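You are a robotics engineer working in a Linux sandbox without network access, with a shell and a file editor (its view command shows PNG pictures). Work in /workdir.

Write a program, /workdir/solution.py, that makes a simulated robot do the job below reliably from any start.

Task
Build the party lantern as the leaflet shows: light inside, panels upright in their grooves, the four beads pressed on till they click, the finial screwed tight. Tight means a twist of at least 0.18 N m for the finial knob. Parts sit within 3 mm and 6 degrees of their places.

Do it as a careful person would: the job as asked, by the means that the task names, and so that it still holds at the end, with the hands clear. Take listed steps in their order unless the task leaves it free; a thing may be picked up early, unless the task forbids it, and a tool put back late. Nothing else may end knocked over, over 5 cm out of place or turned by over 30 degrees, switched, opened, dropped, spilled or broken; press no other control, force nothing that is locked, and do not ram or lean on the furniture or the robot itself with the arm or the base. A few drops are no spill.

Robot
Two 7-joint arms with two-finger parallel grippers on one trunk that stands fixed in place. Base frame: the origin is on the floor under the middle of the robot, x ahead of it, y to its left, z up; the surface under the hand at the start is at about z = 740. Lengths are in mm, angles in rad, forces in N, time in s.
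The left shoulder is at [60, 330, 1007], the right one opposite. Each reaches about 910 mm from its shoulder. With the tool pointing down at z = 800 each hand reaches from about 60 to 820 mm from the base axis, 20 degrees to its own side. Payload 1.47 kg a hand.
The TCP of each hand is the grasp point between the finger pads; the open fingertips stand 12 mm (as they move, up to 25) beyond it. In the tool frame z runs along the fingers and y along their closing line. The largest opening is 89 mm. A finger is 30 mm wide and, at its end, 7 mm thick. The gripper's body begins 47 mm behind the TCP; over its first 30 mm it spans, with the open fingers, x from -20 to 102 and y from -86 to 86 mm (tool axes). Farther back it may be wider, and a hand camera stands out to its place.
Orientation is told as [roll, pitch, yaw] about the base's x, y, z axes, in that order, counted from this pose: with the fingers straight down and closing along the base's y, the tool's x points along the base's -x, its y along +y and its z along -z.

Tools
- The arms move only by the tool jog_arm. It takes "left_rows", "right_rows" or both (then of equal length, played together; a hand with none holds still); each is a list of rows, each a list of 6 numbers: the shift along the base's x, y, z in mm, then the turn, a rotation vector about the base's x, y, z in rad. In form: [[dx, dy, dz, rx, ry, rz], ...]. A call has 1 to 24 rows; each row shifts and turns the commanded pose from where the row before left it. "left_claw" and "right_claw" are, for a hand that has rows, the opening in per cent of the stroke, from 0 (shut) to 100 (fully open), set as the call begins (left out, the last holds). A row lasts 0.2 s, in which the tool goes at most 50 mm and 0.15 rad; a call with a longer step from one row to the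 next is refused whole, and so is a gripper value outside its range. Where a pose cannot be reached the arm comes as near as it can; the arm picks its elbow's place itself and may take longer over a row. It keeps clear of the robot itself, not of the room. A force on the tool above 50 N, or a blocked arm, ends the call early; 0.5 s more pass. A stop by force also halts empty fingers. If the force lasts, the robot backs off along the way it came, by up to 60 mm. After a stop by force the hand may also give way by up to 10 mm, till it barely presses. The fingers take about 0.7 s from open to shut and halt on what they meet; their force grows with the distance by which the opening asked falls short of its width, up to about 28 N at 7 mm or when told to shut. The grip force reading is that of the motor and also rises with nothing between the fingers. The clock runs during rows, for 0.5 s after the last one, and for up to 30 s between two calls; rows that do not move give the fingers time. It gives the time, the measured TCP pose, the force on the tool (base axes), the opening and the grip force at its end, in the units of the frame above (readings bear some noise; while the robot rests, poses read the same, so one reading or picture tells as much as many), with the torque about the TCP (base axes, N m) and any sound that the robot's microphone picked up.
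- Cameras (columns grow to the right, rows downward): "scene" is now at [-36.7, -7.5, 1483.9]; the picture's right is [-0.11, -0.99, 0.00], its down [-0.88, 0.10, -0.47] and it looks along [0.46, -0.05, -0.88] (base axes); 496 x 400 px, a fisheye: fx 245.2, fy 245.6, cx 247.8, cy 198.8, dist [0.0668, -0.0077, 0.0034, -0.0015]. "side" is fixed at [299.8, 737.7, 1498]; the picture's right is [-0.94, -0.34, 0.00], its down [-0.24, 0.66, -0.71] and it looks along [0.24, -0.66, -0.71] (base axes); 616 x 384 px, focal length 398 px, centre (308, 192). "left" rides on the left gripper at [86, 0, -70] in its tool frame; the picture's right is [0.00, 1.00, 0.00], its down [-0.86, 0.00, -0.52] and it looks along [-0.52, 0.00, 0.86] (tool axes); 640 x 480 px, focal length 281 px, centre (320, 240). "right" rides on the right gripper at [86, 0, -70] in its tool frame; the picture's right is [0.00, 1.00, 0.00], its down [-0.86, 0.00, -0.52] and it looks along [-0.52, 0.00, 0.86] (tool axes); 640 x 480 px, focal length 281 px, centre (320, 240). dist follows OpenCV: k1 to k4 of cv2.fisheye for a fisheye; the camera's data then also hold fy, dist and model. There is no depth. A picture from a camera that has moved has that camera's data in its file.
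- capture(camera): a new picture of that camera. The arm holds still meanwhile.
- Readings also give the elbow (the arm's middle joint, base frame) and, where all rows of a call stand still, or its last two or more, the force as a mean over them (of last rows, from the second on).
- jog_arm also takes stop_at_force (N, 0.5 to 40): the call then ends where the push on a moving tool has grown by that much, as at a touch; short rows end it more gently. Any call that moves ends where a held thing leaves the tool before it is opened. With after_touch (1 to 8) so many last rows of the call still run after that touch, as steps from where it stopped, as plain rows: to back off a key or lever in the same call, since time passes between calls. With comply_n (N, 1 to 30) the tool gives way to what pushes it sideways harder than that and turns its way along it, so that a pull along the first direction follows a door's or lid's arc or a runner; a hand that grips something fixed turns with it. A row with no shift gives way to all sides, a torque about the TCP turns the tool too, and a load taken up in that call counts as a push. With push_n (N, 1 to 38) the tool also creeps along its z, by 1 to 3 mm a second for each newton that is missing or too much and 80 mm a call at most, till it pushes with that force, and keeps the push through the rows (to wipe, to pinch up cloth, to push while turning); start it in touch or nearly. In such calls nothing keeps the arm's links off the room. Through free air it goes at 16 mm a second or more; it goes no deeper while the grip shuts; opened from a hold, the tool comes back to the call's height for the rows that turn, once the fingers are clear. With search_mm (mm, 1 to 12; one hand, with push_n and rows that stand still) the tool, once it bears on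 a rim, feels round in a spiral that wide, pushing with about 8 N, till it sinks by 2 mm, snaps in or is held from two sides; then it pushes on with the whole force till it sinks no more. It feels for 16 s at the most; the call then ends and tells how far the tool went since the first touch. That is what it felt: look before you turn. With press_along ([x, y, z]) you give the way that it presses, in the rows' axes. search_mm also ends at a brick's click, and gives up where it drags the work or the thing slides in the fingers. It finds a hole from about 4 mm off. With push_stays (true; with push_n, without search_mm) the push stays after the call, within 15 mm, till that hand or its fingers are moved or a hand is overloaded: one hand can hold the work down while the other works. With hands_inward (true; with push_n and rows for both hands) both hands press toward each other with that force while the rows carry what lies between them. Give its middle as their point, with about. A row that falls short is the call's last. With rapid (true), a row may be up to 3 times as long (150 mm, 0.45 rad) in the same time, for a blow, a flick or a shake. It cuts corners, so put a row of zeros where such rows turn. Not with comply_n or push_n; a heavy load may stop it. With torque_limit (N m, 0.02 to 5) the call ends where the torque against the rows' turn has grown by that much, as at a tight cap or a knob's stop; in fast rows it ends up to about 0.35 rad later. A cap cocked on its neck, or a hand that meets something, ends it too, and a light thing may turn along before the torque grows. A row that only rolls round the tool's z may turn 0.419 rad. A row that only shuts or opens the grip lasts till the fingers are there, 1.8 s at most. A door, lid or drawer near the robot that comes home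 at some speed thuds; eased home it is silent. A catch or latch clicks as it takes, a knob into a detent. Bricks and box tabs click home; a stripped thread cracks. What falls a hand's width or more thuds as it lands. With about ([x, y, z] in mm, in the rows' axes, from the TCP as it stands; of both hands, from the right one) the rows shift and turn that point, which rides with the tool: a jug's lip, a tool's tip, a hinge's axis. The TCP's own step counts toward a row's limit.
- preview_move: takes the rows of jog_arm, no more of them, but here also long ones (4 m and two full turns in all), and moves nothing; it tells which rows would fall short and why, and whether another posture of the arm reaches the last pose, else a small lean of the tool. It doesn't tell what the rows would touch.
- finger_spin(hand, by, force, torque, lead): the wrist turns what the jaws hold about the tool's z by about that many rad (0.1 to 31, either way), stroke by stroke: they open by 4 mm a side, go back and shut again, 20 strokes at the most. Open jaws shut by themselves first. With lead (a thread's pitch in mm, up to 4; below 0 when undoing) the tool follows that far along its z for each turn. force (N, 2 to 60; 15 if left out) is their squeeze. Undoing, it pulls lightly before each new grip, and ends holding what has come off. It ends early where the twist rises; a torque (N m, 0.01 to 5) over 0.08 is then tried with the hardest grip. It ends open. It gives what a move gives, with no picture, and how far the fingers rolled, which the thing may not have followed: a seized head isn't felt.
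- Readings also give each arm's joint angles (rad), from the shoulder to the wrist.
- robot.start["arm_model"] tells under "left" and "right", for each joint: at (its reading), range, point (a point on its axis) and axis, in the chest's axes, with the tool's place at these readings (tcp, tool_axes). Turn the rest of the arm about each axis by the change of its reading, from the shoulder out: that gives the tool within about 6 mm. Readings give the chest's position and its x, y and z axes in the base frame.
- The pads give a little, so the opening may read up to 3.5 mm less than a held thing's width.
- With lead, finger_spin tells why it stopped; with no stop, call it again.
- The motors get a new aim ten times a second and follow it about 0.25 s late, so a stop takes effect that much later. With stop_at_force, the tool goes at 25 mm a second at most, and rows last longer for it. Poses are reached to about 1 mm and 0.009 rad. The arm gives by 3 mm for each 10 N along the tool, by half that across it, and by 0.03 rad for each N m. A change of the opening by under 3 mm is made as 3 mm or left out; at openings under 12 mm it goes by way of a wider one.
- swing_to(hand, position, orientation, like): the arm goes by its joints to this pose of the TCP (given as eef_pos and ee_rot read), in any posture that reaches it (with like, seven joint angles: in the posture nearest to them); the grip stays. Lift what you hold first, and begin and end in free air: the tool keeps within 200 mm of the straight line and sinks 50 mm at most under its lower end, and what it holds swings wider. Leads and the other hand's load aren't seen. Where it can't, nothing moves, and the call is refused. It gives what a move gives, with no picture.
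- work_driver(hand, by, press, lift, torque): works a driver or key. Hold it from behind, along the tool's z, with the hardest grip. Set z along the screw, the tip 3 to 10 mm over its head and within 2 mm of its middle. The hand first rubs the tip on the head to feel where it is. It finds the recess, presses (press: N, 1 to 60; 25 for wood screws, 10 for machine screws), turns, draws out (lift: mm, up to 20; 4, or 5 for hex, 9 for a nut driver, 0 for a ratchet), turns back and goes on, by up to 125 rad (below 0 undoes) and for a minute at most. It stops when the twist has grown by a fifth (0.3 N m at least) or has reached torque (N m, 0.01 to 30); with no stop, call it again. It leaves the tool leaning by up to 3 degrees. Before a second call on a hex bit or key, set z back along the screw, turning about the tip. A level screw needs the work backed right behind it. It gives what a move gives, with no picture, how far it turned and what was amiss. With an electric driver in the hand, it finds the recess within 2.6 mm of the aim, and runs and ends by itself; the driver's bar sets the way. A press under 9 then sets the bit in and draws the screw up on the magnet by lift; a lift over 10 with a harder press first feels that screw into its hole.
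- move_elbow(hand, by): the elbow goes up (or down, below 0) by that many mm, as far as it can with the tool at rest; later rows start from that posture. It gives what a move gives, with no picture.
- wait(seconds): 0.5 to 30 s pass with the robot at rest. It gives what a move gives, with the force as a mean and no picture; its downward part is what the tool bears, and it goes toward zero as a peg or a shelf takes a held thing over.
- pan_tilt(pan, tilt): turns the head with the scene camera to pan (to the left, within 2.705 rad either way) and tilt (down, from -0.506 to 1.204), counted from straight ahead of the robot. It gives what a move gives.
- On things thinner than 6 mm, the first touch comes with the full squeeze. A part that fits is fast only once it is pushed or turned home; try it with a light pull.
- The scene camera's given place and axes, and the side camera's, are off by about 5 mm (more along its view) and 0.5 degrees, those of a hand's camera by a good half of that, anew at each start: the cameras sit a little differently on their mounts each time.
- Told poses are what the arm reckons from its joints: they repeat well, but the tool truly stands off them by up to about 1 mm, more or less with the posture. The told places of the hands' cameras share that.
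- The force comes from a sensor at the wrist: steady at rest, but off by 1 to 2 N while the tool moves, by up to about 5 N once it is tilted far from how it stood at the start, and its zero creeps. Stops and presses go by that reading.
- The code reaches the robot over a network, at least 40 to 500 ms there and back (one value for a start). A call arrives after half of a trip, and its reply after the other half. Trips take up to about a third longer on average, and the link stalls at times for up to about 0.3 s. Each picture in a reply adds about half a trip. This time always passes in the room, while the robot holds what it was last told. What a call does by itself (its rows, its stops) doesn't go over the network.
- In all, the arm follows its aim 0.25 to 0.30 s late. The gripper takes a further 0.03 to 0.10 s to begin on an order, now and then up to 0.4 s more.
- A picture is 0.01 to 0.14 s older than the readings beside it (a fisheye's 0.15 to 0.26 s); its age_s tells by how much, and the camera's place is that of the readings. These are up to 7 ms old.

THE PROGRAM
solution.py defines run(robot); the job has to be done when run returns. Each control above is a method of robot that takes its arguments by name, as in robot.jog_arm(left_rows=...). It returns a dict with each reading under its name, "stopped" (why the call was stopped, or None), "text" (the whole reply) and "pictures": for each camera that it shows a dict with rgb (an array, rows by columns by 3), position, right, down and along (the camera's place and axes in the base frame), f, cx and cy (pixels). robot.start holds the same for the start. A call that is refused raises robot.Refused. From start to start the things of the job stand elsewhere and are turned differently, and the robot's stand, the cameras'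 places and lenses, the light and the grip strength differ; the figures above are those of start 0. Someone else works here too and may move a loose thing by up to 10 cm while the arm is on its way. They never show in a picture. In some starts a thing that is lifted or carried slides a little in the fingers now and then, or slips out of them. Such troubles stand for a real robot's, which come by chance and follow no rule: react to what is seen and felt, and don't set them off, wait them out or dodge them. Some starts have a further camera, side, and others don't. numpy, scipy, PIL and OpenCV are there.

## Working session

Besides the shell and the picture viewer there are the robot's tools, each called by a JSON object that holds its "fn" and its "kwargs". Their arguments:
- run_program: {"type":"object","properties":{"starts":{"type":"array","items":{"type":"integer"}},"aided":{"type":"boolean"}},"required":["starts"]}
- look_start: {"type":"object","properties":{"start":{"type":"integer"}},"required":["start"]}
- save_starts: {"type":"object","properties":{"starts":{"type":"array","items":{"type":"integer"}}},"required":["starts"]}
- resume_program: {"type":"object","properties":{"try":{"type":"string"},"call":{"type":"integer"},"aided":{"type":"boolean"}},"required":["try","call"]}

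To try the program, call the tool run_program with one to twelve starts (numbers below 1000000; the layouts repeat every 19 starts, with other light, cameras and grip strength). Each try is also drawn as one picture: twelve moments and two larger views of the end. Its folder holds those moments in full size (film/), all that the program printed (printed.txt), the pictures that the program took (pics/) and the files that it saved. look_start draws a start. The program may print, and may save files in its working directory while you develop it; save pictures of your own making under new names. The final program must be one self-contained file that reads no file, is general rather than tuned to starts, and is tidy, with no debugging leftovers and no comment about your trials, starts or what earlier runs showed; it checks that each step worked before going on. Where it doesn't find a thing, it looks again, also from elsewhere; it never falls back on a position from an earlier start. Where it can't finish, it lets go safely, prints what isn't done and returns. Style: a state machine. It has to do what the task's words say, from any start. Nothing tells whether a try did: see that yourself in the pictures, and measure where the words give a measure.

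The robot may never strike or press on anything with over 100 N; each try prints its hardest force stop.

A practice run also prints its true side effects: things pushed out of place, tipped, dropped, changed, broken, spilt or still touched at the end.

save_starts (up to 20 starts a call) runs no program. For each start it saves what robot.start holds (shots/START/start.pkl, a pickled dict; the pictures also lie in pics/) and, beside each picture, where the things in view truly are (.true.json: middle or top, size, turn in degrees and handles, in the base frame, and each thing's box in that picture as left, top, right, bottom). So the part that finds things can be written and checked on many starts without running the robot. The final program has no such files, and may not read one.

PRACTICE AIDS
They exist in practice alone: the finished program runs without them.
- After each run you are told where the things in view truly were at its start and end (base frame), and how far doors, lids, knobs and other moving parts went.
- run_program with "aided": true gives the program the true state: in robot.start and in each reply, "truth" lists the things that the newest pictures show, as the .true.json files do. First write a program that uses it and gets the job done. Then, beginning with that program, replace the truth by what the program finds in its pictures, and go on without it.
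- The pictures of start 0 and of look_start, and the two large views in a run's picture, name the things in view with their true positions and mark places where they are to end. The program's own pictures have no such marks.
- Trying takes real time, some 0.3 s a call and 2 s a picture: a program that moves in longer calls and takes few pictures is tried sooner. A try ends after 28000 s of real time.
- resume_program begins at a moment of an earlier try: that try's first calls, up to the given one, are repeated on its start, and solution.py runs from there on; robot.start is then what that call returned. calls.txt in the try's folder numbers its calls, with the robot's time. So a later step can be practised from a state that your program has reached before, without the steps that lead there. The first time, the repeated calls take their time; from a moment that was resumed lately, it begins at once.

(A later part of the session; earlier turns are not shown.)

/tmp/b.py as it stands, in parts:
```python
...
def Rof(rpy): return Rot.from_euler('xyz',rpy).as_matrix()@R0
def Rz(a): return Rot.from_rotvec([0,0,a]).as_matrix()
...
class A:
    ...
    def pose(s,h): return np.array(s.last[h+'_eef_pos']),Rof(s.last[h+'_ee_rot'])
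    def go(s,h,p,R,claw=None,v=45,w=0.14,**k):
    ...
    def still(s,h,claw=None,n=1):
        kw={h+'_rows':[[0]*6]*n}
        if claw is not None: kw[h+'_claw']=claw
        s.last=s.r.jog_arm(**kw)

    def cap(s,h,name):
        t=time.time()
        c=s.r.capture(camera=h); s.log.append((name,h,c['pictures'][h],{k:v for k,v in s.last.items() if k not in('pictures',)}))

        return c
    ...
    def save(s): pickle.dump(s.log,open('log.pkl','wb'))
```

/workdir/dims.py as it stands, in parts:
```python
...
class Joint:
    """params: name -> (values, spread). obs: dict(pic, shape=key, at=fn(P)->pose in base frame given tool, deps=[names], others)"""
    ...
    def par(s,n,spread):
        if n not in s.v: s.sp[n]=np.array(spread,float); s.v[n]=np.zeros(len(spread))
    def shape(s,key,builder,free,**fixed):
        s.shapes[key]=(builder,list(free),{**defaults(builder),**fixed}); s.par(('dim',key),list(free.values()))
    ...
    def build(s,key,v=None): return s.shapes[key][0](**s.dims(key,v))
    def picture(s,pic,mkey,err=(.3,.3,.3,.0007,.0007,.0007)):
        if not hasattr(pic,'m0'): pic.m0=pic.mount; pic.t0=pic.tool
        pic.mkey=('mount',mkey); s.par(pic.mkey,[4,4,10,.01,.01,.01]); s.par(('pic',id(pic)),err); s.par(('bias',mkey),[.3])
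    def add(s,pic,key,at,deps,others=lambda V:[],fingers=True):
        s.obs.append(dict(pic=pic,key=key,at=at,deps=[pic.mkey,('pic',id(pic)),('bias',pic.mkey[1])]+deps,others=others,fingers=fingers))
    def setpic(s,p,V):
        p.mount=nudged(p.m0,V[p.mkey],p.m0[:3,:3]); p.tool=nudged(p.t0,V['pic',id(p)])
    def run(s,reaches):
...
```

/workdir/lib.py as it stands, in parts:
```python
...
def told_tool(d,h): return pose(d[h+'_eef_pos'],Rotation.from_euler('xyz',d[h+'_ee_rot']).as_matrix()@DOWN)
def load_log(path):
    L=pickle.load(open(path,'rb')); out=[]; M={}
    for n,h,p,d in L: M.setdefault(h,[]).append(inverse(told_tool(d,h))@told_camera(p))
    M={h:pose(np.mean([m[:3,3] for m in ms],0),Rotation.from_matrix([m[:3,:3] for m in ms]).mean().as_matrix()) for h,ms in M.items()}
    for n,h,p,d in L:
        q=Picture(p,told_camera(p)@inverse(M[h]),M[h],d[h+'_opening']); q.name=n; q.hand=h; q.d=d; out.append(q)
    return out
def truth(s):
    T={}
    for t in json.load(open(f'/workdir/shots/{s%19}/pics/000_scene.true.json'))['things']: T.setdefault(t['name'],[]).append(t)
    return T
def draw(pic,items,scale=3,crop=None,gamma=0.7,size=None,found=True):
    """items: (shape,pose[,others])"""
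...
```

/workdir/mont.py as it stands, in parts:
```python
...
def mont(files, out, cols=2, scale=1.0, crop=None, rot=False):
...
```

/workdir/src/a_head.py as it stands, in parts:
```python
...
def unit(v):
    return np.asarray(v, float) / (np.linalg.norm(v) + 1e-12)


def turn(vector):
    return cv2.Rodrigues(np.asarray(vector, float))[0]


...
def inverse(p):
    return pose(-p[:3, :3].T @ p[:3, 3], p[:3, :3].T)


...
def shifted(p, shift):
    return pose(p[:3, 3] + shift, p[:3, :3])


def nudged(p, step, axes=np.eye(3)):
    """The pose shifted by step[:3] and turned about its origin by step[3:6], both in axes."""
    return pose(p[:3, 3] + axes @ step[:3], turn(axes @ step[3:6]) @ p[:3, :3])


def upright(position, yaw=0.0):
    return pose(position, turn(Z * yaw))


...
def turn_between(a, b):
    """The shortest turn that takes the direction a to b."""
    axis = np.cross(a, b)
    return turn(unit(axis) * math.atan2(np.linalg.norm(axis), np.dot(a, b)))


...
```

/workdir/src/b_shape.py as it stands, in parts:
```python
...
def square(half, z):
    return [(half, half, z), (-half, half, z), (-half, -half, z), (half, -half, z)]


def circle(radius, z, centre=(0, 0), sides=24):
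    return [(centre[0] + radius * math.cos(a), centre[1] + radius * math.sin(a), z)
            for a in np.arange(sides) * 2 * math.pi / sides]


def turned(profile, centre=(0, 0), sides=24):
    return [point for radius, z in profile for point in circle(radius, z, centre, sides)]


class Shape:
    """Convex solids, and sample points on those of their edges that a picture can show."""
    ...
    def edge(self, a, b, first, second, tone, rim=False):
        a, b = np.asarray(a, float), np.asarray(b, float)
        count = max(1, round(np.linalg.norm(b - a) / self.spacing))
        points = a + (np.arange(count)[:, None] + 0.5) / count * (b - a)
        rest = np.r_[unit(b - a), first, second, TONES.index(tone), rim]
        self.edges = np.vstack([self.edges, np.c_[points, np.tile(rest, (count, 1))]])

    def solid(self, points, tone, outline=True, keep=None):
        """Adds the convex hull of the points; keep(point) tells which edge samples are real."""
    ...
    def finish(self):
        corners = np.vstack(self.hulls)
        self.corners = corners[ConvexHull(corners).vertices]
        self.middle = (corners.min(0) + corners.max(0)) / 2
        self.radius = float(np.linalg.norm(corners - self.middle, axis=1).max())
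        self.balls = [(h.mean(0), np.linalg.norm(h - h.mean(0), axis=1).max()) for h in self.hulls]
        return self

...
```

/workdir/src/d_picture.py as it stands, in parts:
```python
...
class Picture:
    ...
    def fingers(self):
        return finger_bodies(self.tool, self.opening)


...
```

View /workdir/v/a.png

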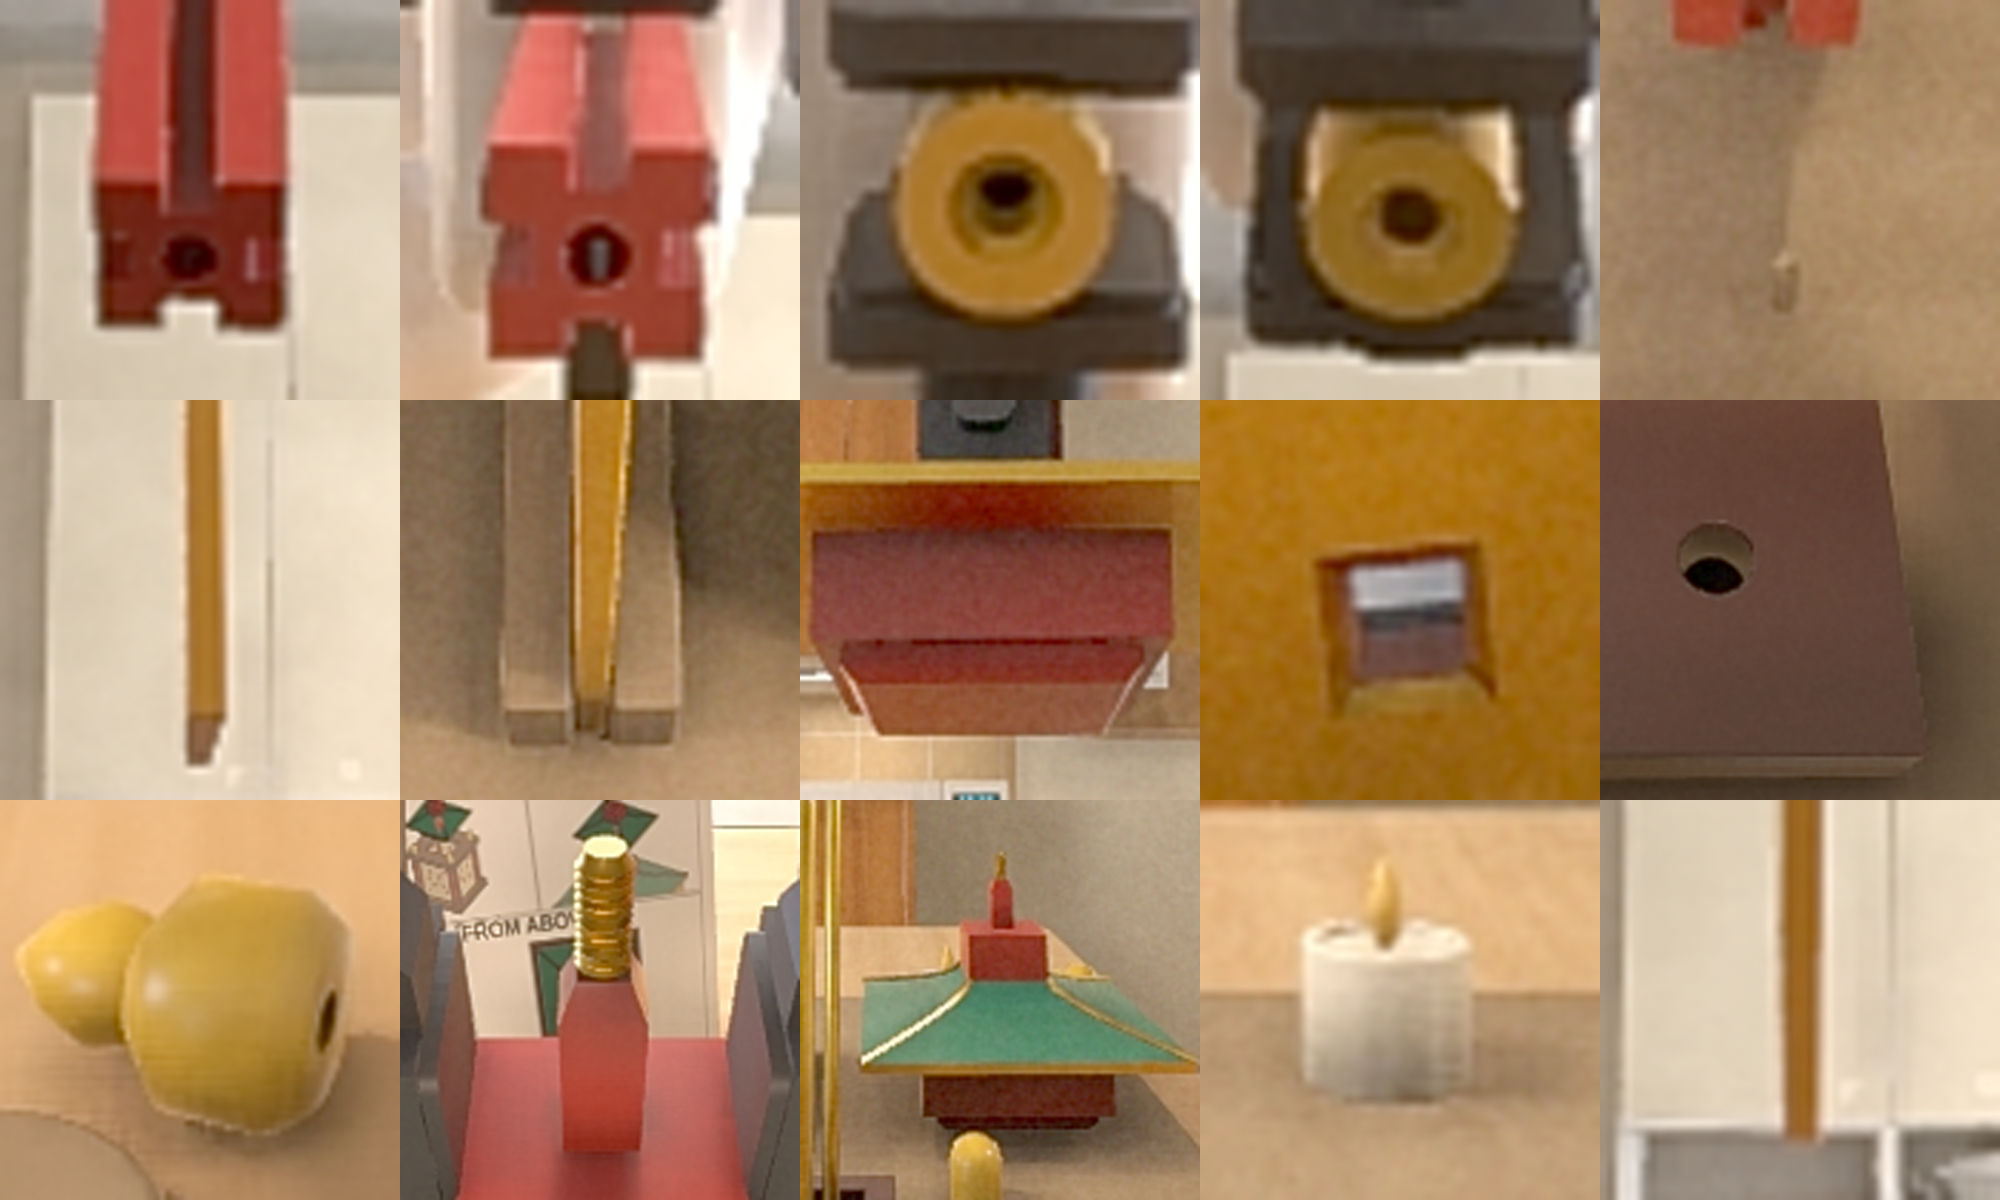

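```bash
cd /workdir && cat > parts_fit.py <<'E'
from dims import *
def post_shape(half=10.,groove=2.7,core=6.,bore=3.3,height=110.):
    s=Shape(2.0).solid(square(core,0)+square(core,height),"red",False)
    for i,j in CORNERS: s.solid(box((i*groove,i*half),(j*groove,j*half),(0,height)),"red",keep=lambda p:max(abs(p[0]),abs(p[1]))>core+.5)
    s.rim(circle(bore,height,sides=12),Z,"red")
    return s.finish()
def panel_shape(w=48.,t=2.,h=101.): return Shape(2.0).solid(box((-w,w),(-t,t),(0,h)),"gold").finish()
def frame_shape(half=72.,top=12.,window=33.,rod=55.,bore=3.6):
    s=Shape(3.0)
    for k in (1,-1):
        s.solid(box((k*window,k*half),(-half,half),(0,top)),"brown",False); s.solid(box((-window,window),(k*window,k*half),(0,top)),"brown",False)
    s.rim(square(half,top)[::-1],Z,"brown").rim(square(window,top),Z,"brown")
    for i,j in CORNERS: s.rim(circle(bore,top,(i*rod,j*rod),12),Z,"brown")
    return s.finish()
def lroof_shape(half=66.,eave=27.,under=24.,block=18.,foot=55.,top=73.,sp=5.,sh=92.,sp2=3.5,neck=97.,stud=3.,height=110.,collar=38.,plug=32.,plug2=30.,seat=8.):
    s=Shape(2.5)
    s.solid(square(half,under)+square(half,eave)+square(40,eave+7),"green",False).solid(square(40,eave+7)+square(block,foot),"green",False)
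    for a,b in zip(square(half,eave)[::-1],np.roll(square(half,eave)[::-1],-1,0)):
        a,b=np.array(a),np.array(b); s.edge(a+unit(b-a)*4,b-unit(b-a)*4,Z,unit(np.cross(Z,b-a)),"green",True)
    s.solid(square(block,foot)+square(block,top),"red",keep=lambda p:p[2]>foot+1)
    s.solid(square(sp,top)+square(sp,sh)+square(sp2,neck),"red",keep=lambda p:top+1<p[2]<neck-.1)
    s.solid(turned([(stud,neck),(stud,height-1),(stud-1,height)],sides=12),"gold",keep=lambda p:p[2]>neck+1)
    s.solid(square(collar,seat)+square(collar,under),"red",keep=lambda p:p[2]<under-1).solid(square(plug2,0)+square(plug,3)+square(plug,seat),"red",keep=lambda p:p[2]<seat-1)
    s.rim(square(half,under),-Z,"gold")
    return s.finish()
def sroof_shape(half=40.,eave=2.5,block=11.,foot=14.,top=26.,hole=5.3,mouth=7.):
    s=Shape(2.0)
    s.solid(square(half,0)+square(half,eave)+square(block,foot-3),"green",False)
    for a,b in zip(square(half,eave)[::-1],np.roll(square(half,eave)[::-1],-1,0)):
        a,b=np.array(a),np.array(b); s.edge(a+unit(b-a)*4,b-unit(b-a)*4,Z,unit(np.cross(Z,b-a)),"green",True)
    s.solid(square(block,foot)+square(block,top),"red",keep=lambda p:p[2]>foot+1)
    s.rim(square(hole,top),Z,"red").rim(square(half,0),-Z,"gold").rim(square(mouth,0)[::-1],-Z,"gold")
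    return s.finish()
def light_shape(r=19.,h=30.,f=3.6,fz=37.,height=47.):
    return Shape(2.0).solid(turned([(r,0),(r,h-1),(r-1,h)]),"white").solid(turned([(1.5,h),(f,fz-2),(f*.9,fz+2),(.5,height)],sides=12),"gold",keep=lambda p:p[2]>h+2).finish()
def bead_shape(r=9.,z1=15.,r2=6.5,z2=19.,r3=2.5,height=21.):
    return Shape(1.5).solid(turned([(r,0),(r,z1),(r2,z2),(r3,height)]),"gold").finish()
def finial_shape(r0=9.,r=13.,z1=5.,z2=16.,r3=9.,z3=22.,rn=5.,zn=24.,r4=8.,z4=29.,r5=5.,z5=36.,r6=1.,height=42.):
    s=Shape(1.5).solid(turned([(r0,0),(r,z1),(r,z2),(r3,z3),(rn,zn)]),"gold",keep=lambda p:p[2]<zn-.1)
    return s.solid(turned([(rn,zn),(r4,z4),(r5,z5),(r6,height)]),"gold",keep=lambda p:p[2]>zn+.1).finish()
E
cat > fit1.py <<'E'
from parts_fit import *
P=load_log('runs/005_start9/log.pkl'); T=truth(9); J=Joint()
J.shape('base',base_shape,dict(rod=.1)); J.shape('finger',finger_shape,dict(tip=.1),pad=14.8,inset=1.3,skin=3.7,tip=.4)
def tp(n,k=0):
    t=T[n][k]; return upright([*t['centre'][:2],749],math.radians(t['yaw']))
B0=tp('lantern base')
for i,p in enumerate(P):
    k=('B',p.hand); J.par(k,[1,1,.5,.001,.001,.02]); J.picture(p,p.hand)
    if p.name=='base' or i in(11,32,39,53): J.add(p,'base',lambda V,p,k=k:nudged(B0,V[k]),[k])
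    if p.opening>80 and i<16:
        for j in (0,1): J.add(p,'finger',lambda V,p,j=j:p.fingers()[j][1],[],fingers=False)
J.run([14,12,10,8,6,4,3,2,2])
for n,v in J.v.items():
    if n[0] in('mount','B'): print(n,v[:3],v[3:]*1000)
for p in P: J.setpic(p,J.v)
pickle.dump([(p.tool,p.mount) for p in P],open('cal9.pkl','wb'))
print([(i,p.name) for i,p in enumerate(P)])
S=dict(post=post_shape(),panel=panel_shape(),frame=frame_shape(),lroof=lroof_shape(),sroof=sroof_shape(),light=light_shape(),bead=bead_shape(),finial=finial_shape())
ims=[draw(P[i],[(S[k],tp(n))],size=400) for i,k,n in [(9,'lroof','large roof'),(19,'lroof','large roof'),(16,'sroof','small roof'),(30,'frame','top frame'),(38,'post','lantern post'),(37,'panel','blossom panel'),(52,'bead','corner bead'),(8,'light','battery light')]]
mont(ims,'v/a.png',4)
E
python3 fit1.py
```

```text
median miss {'base': 0.168, 'finger': 0.108}
base rod=54.97(±0.03)
finger tip=0.38(±0.10)
('B', 'left') [-0.53  0.49 -0.22] [ 0.75 -0.97 -1.28]
('mount', 'left') [ 1.08 -2.54 -9.18] [ 0.17 -1.31  0.29]
('B', 'right') [-0.81  0.26 -0.23] [ 0.67 -0.55  0.2 ]
('mount', 'right') [0.98 1.14 0.83] [-3.89 -3.87  0.33]
[(0, 'base'), (1, 'base'), (2, 'base'), (3, 'base'), (4, 'base'), (5, 'finial'), (6, 'finial'), (7, 'finial'), (8, 'finial'), (9, 'lroof_over'), (10, 'lroof_at'), (11, 'lroof_held'), (12, 'lroof_show'), (13, 'lroof_show'), (14, 'lroof_show'), (15, 'lroof_held'), (16, 'sroof_over'), (17, 'sroof_at'), (18, 'sroof_held'), (19, 'sroof_show'), (20, 'sroof_show'), (21, 'sroof_show'), (22, 'sroof_held'), (23, 'light_over'), (24, 'light_at'), (25, 'light_held'), (26, 'light_show'), (27, 'light_show'), (28, 'light_show'), (29, 'light_held'), (30, 'frame_over'), (31, 'frame_at'), (32, 'frame_held'), (33, 'frame_show'), (34, 'frame_show'),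 (35, 'frame_show'), (36, 'frame_held'), (37, 'post_over'), (38, 'post_at'), (39, 'post_held'), (40, 'post_show'), (41, 'post_show'), (42, 'post_show'), (43, 'post_held'), (44, 'panel_over'), (45, 'panel_at'), (46, 'panel_held'), (47, 'panel_show'), (48, 'panel_show'), (49, 'panel_show'), (50, 'panel_held'), (51, 'bead_over'), (52, 'bead_at'), (53, 'bead_held'), (54, 'bead_show'), (55, 'bead_show'), (56, 'bead_show'), (57, 'bead_held')]
```

View /workdir/v/a.png

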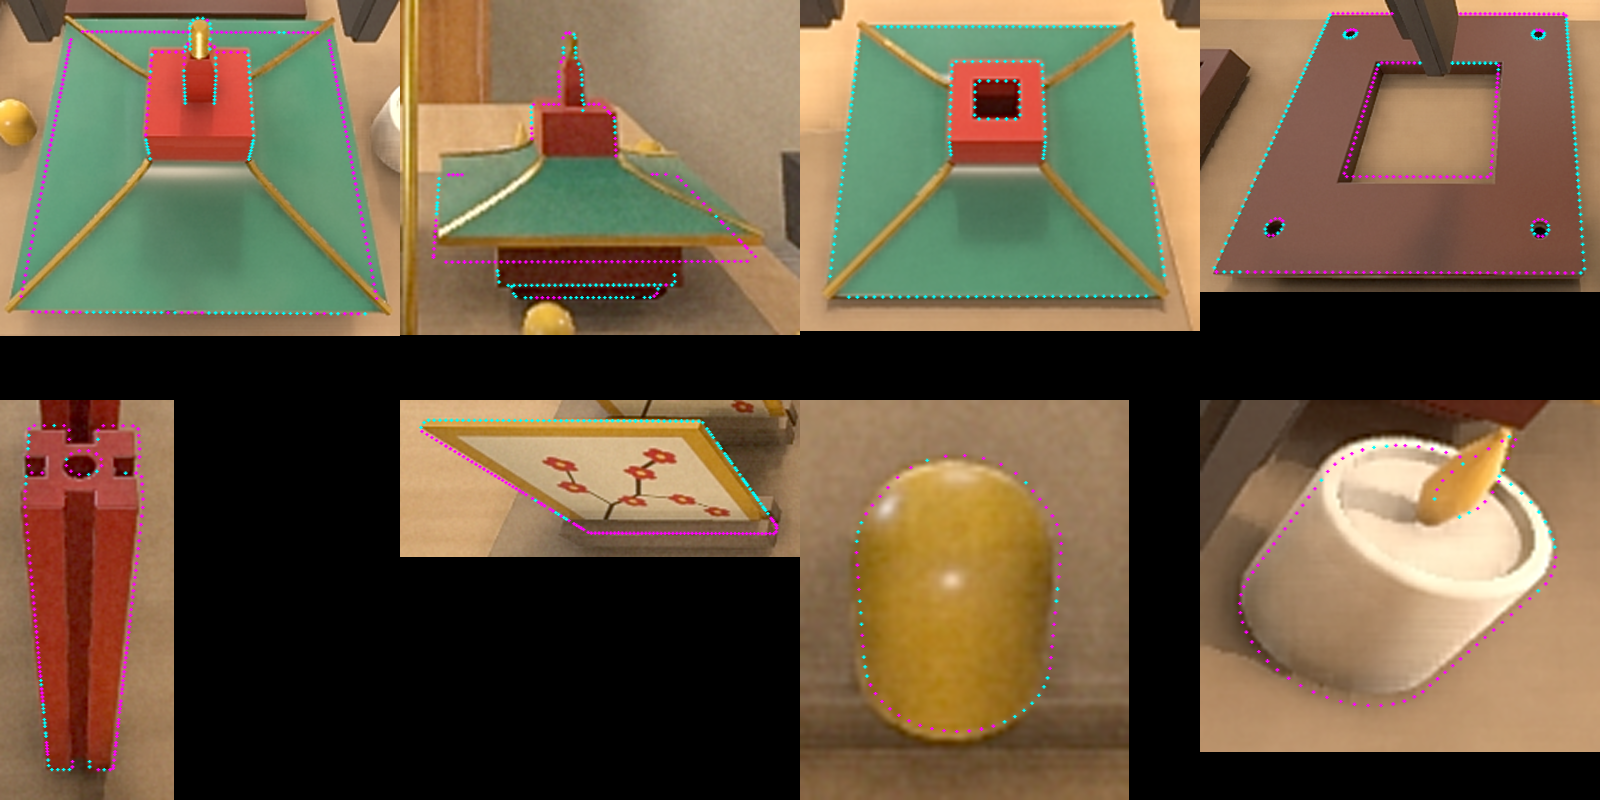

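```bash
cd /workdir && cat > fit2.py <<'E'
from parts_fit import *
import sys
P=load_log('runs/005_start9/log.pkl'); T=truth(9)
for p,(t,m) in zip(P,pickle.load(open('cal9.pkl','rb'))): p.tool,p.mount=t,m
def tp(n,k=0):
    t=T[n][k]; return upright([*t['centre'][:2],749],math.radians(t['yaw']))
def job(key,builder,free,groups,reaches=(8,6,5,4,3,3,2,2,2),**fixed):
    J=Joint(); J.shape(key,builder,free,**fixed); out=[]
    for g,(G,idx,spread) in enumerate(groups):
        k=('P',g); J.par(k,spread)
        for i in idx:
            p=P[i]; J.picture(p,p.hand,err=(.4,.4,.4,.0005,.0005,.0005)); J.sp['mount',p.hand]=np.array([.05,.05,.05,1e-4,1e-4,1e-4]); 
            J.add(p,key,lambda V,p,k=k,G=G:nudged(G,V[k]),[k]); out.append((p,k,G))
    J.run(reaches); S=J.build(key)
    print({k:np.round(v*[1,1,1,57,57,57],1) for k,v in J.v.items() if k[0]=='P'},{k:v for k,v in J.v.items() if k[0]=='bias'})
    return [draw(p,[(S,nudged(G,J.v[k]))],size=330) for p,k,G in out]
def held(i,at,G,h):
    return told_tool(P[i].d,h)@inverse(told_tool(P[at].d,h))@G
flat=[2,2,.3,.002,.002,.05]; loose=[3,3,3,.03,.03,.03]
ims=[]
G=tp('large roof')
ims+=job('lroof',lroof_shape,dict(half=.3,eave=4,under=4,block=.5,top=3,sp=1,sh=3,sp2=1,neck=3,stud=.5,height=.3,collar=2,plug=2,plug2=2,seat=2),
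  [(G,[9,10],flat),(G,[19,23],flat)]+[(held(i,10,G,'right'),[i],loose) for i in (11,12,13,14)],eave=36,under=33,top=74)
G=tp('small roof')
ims+=job('sroof',sroof_shape,dict(half=.3,eave=1,block=.5,top=.5,hole=1,mouth=1),[(G,[16,17],flat)]+[(held(i,17,G,'right'),[i],loose) for i in (18,19,20,21)])
G=tp('top frame')
ims+=job('frame',frame_shape,dict(half=.3,top=.3,window=3,rod=.5,bore=1),[(G,[3,4,30,31],flat)],window=35)
mont(ims,'v/a.png',6); ims=[]
G=tp('lantern post')
ims+=job('post',post_shape,dict(half=.3,groove=1,core=1,bore=1,height=.3),[(G,[37,38],flat)]+[(held(i,38,G,'left'),[i],loose) for i in (39,41,42)])
G=tp('corner bead')
ims+=job('bead',bead_shape,dict(r=.3,z1=2,r2=2,z2=1,r3=2,height=.4),[(G,[51,52],flat)]+[(held(i,52,G,'left'),[i],loose) for i in (53,)])
G=tp('battery light')
ims+=job('light',light_shape,dict(r=.3,h=2,f=1,fz=2,height=.4),[(G,[7,8],flat),(shifted(G,[91,3,0]),[30,31,12],flat)])
G=pose([272,-387.5,753],turn_between(Z,unit([17,-5,0])))
ims+=job('finial',finial_shape,dict(r0=2,r=2,z1=2,z2=3,r3=2,z3=2,rn=2,zn=2,r4=2,z4=2,r5=2,z5=2,r6=1,height=3),[(G,[5,6,7,8],[5,5,3,.2,.2,.2])],(14,12,10,8,6,5,4,3,3,2,2,2))
mont(ims,'v/b.png',6)
E
python3 fit2.py
```

```text
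median miss {'lroof': 0.205}
lroof half=66.03(±0.18), eave=36.69(±0.31), under=30.22(±0.44), block=18.02(±0.09), top=75.76(±0.27), sp=4.98(±0.10), sh=89.05(±0.65), sp2=2.86(±0.74), neck=94.95(±2.08), stud=2.50(±0.09), height=110.08(±0.22), collar=37.29(±0.16), plug=32.00(±2.00), plug2=36.41(±0.17), seat=2.18(±0.41)
{('P', 0): array([-0.4,  0.1,  0. ,  0. , -0.1,  0. ]), ('P', 1): array([-1.9,  0.5, -0. ,  0. , -0. ,  0.2]), ('P', 2): array([-1.8,  0.7, -2.2,  0. ,  0.1, -0.1]), ('P', 3): array([-1.5,  6.9,  0.6,  0.6, -0.3, -0.8]), ('P', 4): array([ 0.2, -0.6,  1. ,  0.4, -1.3, -2.4]), ('P', 5): array([ 0.7,  0.1, -1.7, -2.2, -0.8, -2.5])} {('bias', 'right'): array([0.1]), ('bias', 'left'): array([-0.08])}
median miss {'sroof': 0.109}
sroof half=40.11(±0.17), eave=2.72(±0.43), block=11.00(±0.11), top=25.93(±0.37), hole=5.47(±0.13), mouth=7.91(±0.23)
{('P', 0): array([ 0.2, -0. ,  0. ,  0. , -0. , -0.2]), ('P', 1): array([ 0. ,  0. , -0.4,  0.1,  0.1, -0. ]), ('P', 2): array([ 0.1,  4.9,  0.2,  1.6, -0.2, -0.4]), ('P', 3): array([ 0.2, -1. ,  0.8, -0.2, -0. , -0.2]), ('P', 4): array([-0.2, -0.9,  0.9, -0. , -0. , -0.1])} {('bias', 'right'): array([0.03]), ('bias', 'left'): array([-0.03])}
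median miss {'frame': 0.131}
frame half=71.68(±0.11), top=11.84(±0.25), window=35.32(±0.07), rod=54.97(±0.09), bore=3.47(±0.08)
{('P', 0): array([-0.8,  0.1, -0.2,  0.1,  0. , -0. ])} {('bias', 'right'): array([0.14])}
median miss {'post': 0.118}
post half=9.90(±0.10), groove=2.68(±0.15), core=6.00(±1.00), bore=3.04(±0.15), height=109.76(±0.25)
{('P', 0): array([-0.2,  0.7, -0.1,  0. , -0. , -0.2]), ('P', 1): array([-0.3,  0.6, -0.8,  0.5,  0.5, -0.6]), ('P', 2): array([-1.3,  1.2,  0.8, -4.3, -0.4, -0.3]), ('P', 3): array([-0.8,  0.6,  0.5, -0.8,  0.4, -0.1])} {('bias', 'left'): array([-0.06]), ('bias', 'right'): array([0.02])}
median miss {'bead': 0.172}
bead r=8.89(±0.14), z1=15.03(±0.43), r2=6.40(±0.81), z2=18.53(±0.83), r3=2.50(±2.00), height=21.00(±0.40)
{('P', 0): array([-0.9,  0.7, -0. ,  0. ,  0. ,  0.2]), ('P', 1): array([ 0.3,  0.3, -2. ,  1.1,  0.1, -0.1])} {('bias', 'left'): array([0.06])}
median miss {'light': 0.155}
light r=19.03(±0.14), h=30.13(±0.43), f=3.95(±0.12), fz=36.86(±0.53), height=46.90(±0.34)
{('P', 0): array([-1.3,  0.8,  0.1,  0. , -0. ,  1.3]), ('P', 1): array([-0.8,  0.6, -0.1,  0. , -0. , -1.5])} {('bias', 'right'): array([0.1]), ('bias', 'left'): array([-0.02])}
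median miss {'finial': 0.295}
finial r0=10.16(±0.36), r=12.64(±0.19), z1=3.51(±0.45), z2=12.86(±0.66), r3=8.70(±0.81), z3=21.73(±1.84), rn=7.86(±0.71), zn=25.01(±1.76), r4=6.26(±0.43), z4=29.37(±0.70), r5=3.02(±1.17), z5=32.95(±1.18), r6=0.48(±0.69), height=35.19(±0.58)
{('P', 0): array([ 3.1,  2.1,  0.5, -1.2,  0.5, -7.2])} {('bias', 'right'): array([-0.07])}
```

View /workdir/v/a.png

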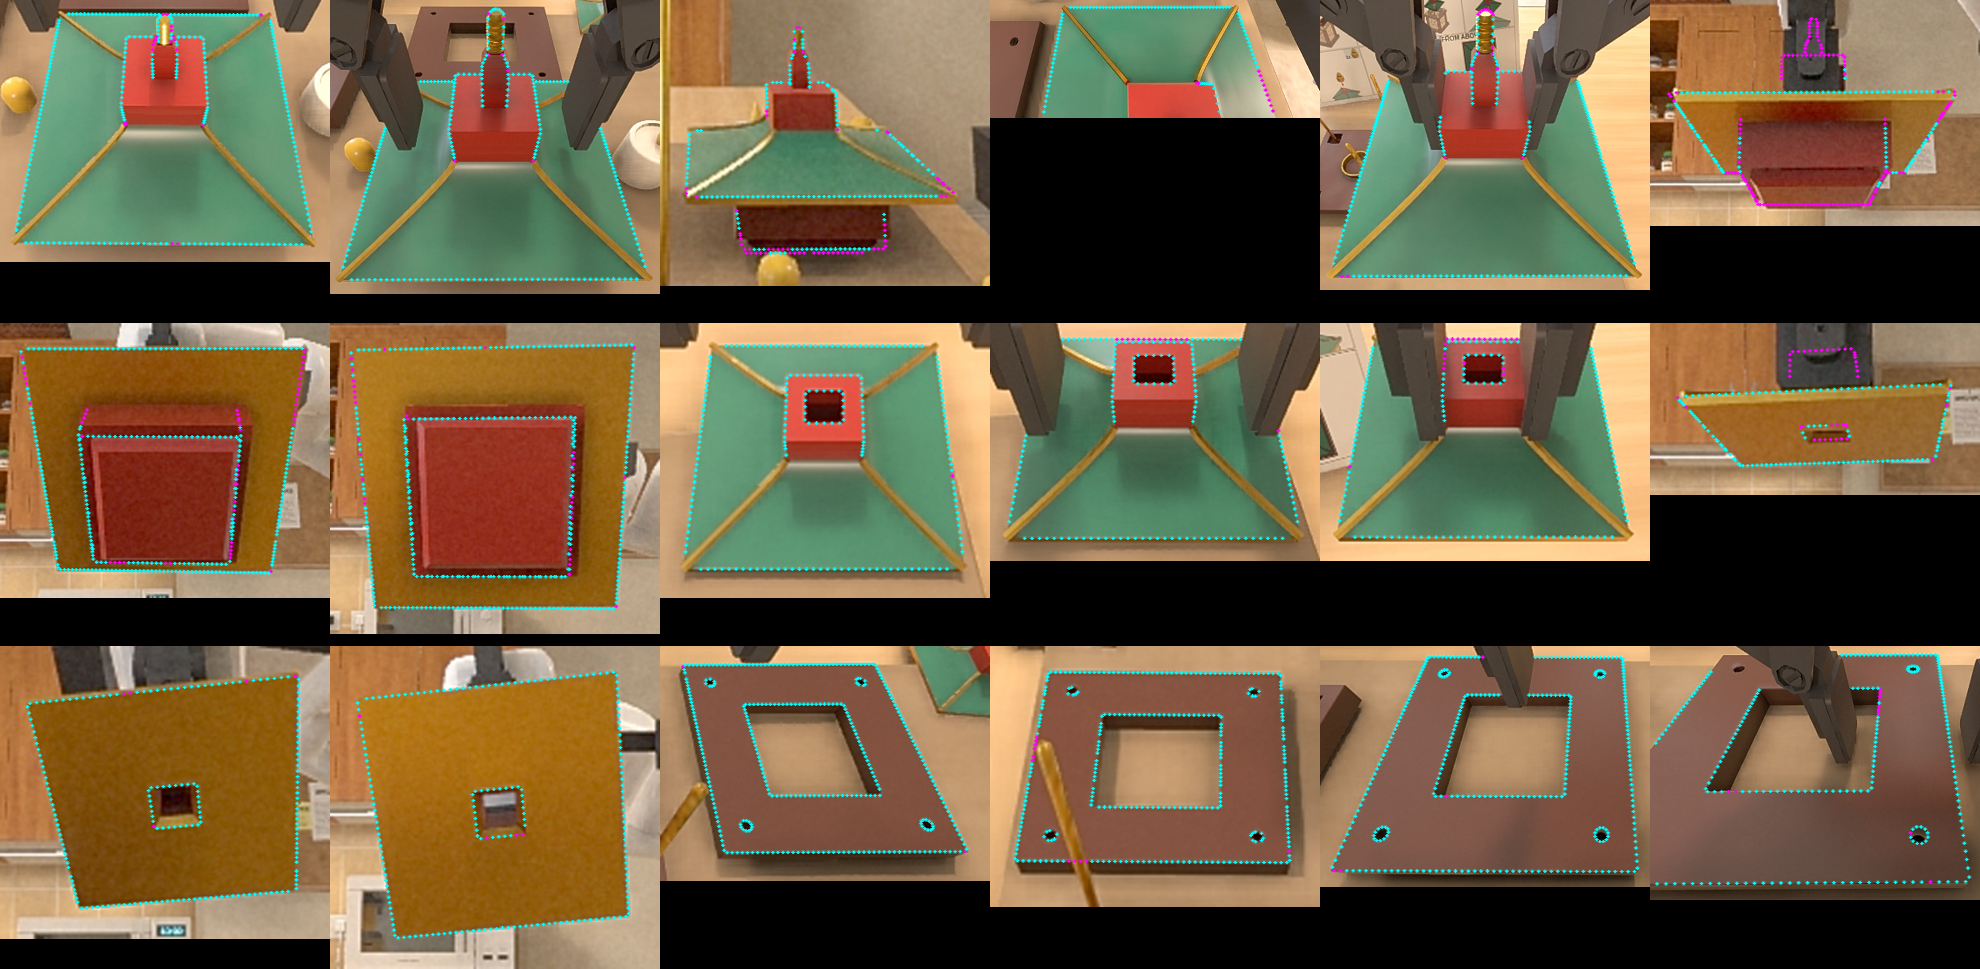

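View /workdir/v/b.png

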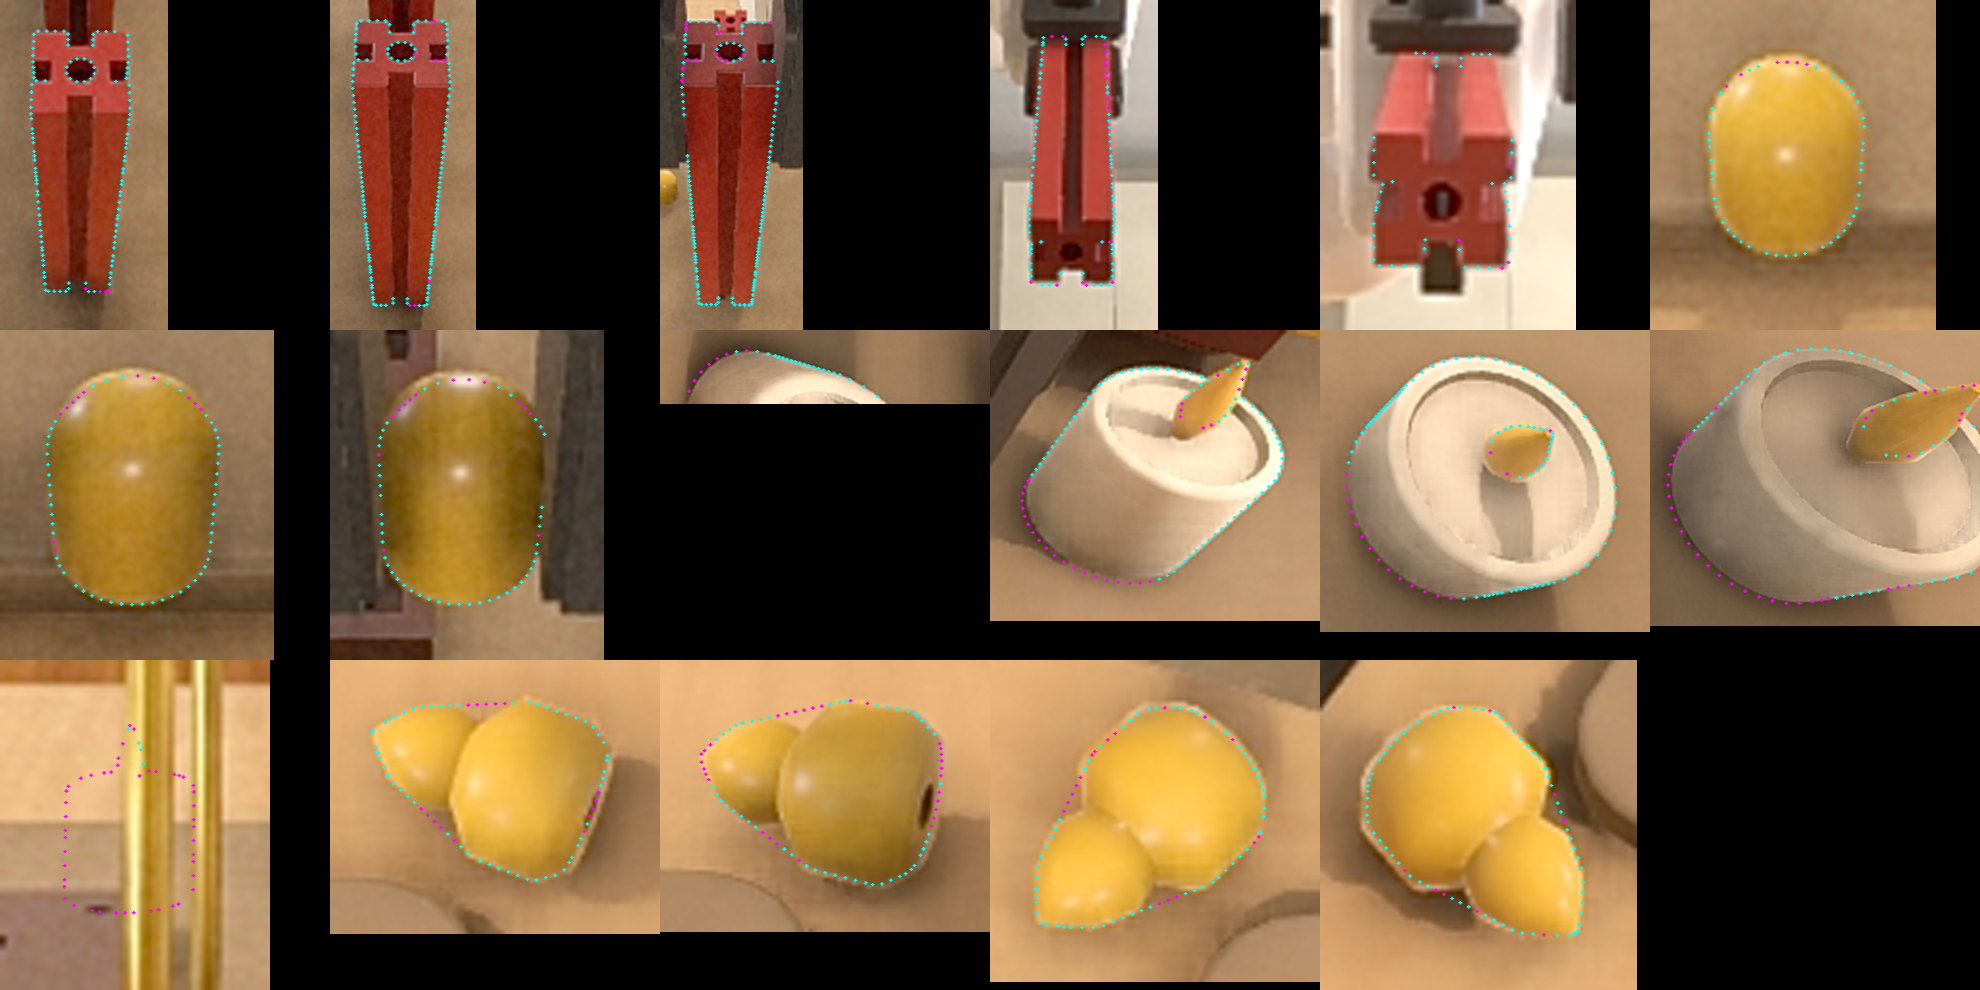

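```bash
cd /workdir && python3 - <<'E'
src=open('fit2.py').read().split("ims=[]\nG=tp('large roof')")[0]
exec(src)
ims=[]
G=pose([275,-385.5,753],turn(Z*math.radians(-7))@turn_between(Z,unit([17,-5,0])))
ims+=job('finial',finial_shape,dict(r0=1,r=1,z1=1,z2=1,r3=1,z3=1,rn=1,zn=1,r4=1,z4=1,r5=1,z5=1,r6=.5,height=2),[(G,[5,6,7,8,11],[2,2,.5,.05,.05,.05])],(4,3,3,2,2,2,2),r0=10.2,r=13,z1=3.5,z2=12.5,r3=10,z3=17.5,rn=4.5,zn=20,r4=7.5,z4=24.5,r5=5.2,z5=31,r6=.6,height=36)
G=tp('large roof')
ims+=job('lroof',lroof_shape,dict(under=1,collar=1,plug=1,plug2=1,seat=2),
  [(shifted(G,[-1.5,.5,0]),[19,20,21],flat)]+[(shifted(held(i,10,G,'right'),d),[i],loose) for i,d in ((12,[-1.5,3,0]),(13,[0,-.6,1]),(14,[0,0,0]))],(4,3,3,2,2,2),eave=36.6,under=33.5,top=76,collar=40,plug=35,plug2=32,seat=8,stud=2.5,sh=90,neck=96,sp2=3)
mont(ims,'v/a.png',6)
E
```

```text
median miss {'finial': 0.216}
finial r0=10.24(±0.31), r=12.60(±0.15), z1=3.31(±0.40), z2=13.39(±0.35), r3=9.46(±0.70), z3=16.64(±0.66), rn=6.45(±0.33), zn=19.03(±0.41), r4=8.25(±0.21), z4=23.88(±0.45), r5=5.62(±0.33), z5=30.12(±0.48), r6=0.54(±0.40), height=34.89(±0.45)
{('P', 0): array([ 0.3,  0. ,  0.4,  0.2, -0.1, -0.2])} {('bias', 'right'): array([0.05])}
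median miss {'lroof': 0.23}
lroof under=33.08(±0.37), collar=39.45(±0.11), plug=33.90(±0.12), plug2=32.12(±0.33), seat=7.34(±0.19)
{('P', 0): array([-0. , -0.1,  0. ,  0. , -0. ,  0.4]), ('P', 1): array([-0.9,  3.4, -2.2,  1. ,  0.2, -0.3]), ('P', 2): array([-1.3,  2. , -2.1,  0.5, -0.4, -1.1]), ('P', 3): array([-1.7,  2.7, -1.6, -0.6,  0.1,  0. ])} {('bias', 'left'): array([-0.14])}
```

View /workdir/v/a.png

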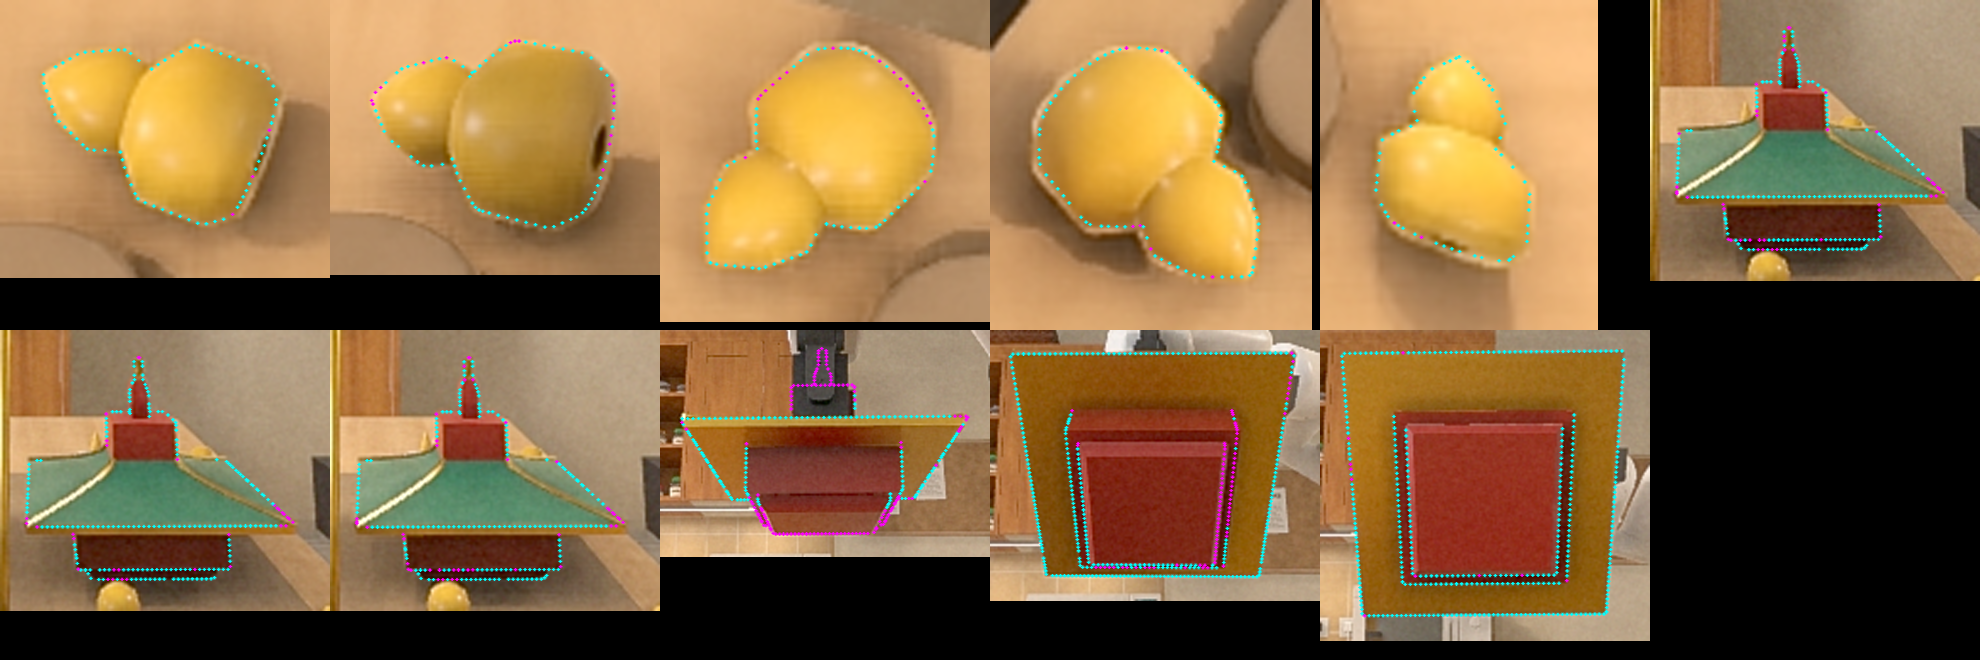

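```bash
cd /workdir && cat > ex2.py <<'E'
def run(robot):
    a=A(robot); T={}
    for t in robot.start['truth']: T.setdefault(t['name'],[]).append((np.array(t['centre']),math.radians(t['yaw'])))
    def prev(h,p,R):
        p0,Ra=a.pose(h); return robot.preview_move(**{h+'_rows':[list(np.array(p)-p0)+list(Rot.from_matrix(R@Ra.T).as_rotvec())]})
    if T['lantern base'][0][0][0]>630:
        S=np.array([60,-330.]); u=np.array([580,330.]); u/=np.linalg.norm(u)
        for z in (800,900,1015):
            lo,hi=600,760
            for _ in range(6):
                d=(lo+hi)/2; r=prev('right',[*(S+u*d),z],Rof([0,0,-1.]))
                if 'every row' in r['text']: lo=d
                else: hi=d; last=r
            print(z,lo,hi)
        print({k:v for k,v in last.items() if k not in('truth',)} if 'truth' not in last['text'] else last['text'][:400])
        a.go('left',[350,450,1100],Rof([0,0,.5]))
        a.go('right',[560,-45,1080],Rof([0,0,-1.]))
        for d in (650,667,680): a.go('right',[*(S+u*d),1015],Rof([0,0,-1.])); print(d,a.last['right_eef_pos'],a.last['right_ee_rot'],a.last['right_joint angles'])
        return
    c,y=T['top frame'][0]; y=(y+math.pi/4)%(math.pi/2)-math.pi/4; R=Rof([0,0,y]); h='right'
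    def trial(name,grip,pre,claw):
        a.go(h,[grip[0],grip[1],930],R,pre); a.go(h,grip+[0,0,20],R); a.go(h,grip,R,v=5,stop_at_force=5); z=a.last['right_eef_pos'][2]
        a.still(h,claw); o=[a.last['right_opening']]
        for up in (10,40,140):
            a.go(h,grip+[0,0,up],R,v=20); o.append(a.last['right_opening'])
        r=a.cap(h,name); t=[(t['centre'],t['tilt']) for t in r['truth'] if t['name']=='top frame']
        print(name,z,o,a.last['right_gripper_force'],a.last['right_wrist_force'],a.last['right_ft_torque'],t)
        a.go(h,grip+[0,0,12],R,v=30); a.go(h,grip,R,v=4,stop_at_force=4); a.still(h,pre); a.go(h,grip+[0,0,100],R)
        r=a.cap(h,name); return [np.array(t['centre']) for t in r['truth'] if t['name']=='top frame'][0]
    c=trial('rim',np.array([c[0],c[1],774])+Rz(y)@[0,-53.5,0],62,0)
    c=trial('inside',np.array([c[0],c[1],771.]),50,100)
    a.save()
E
cat /tmp/b.py ex2.py > solution.py
```

```text
(no output)
```

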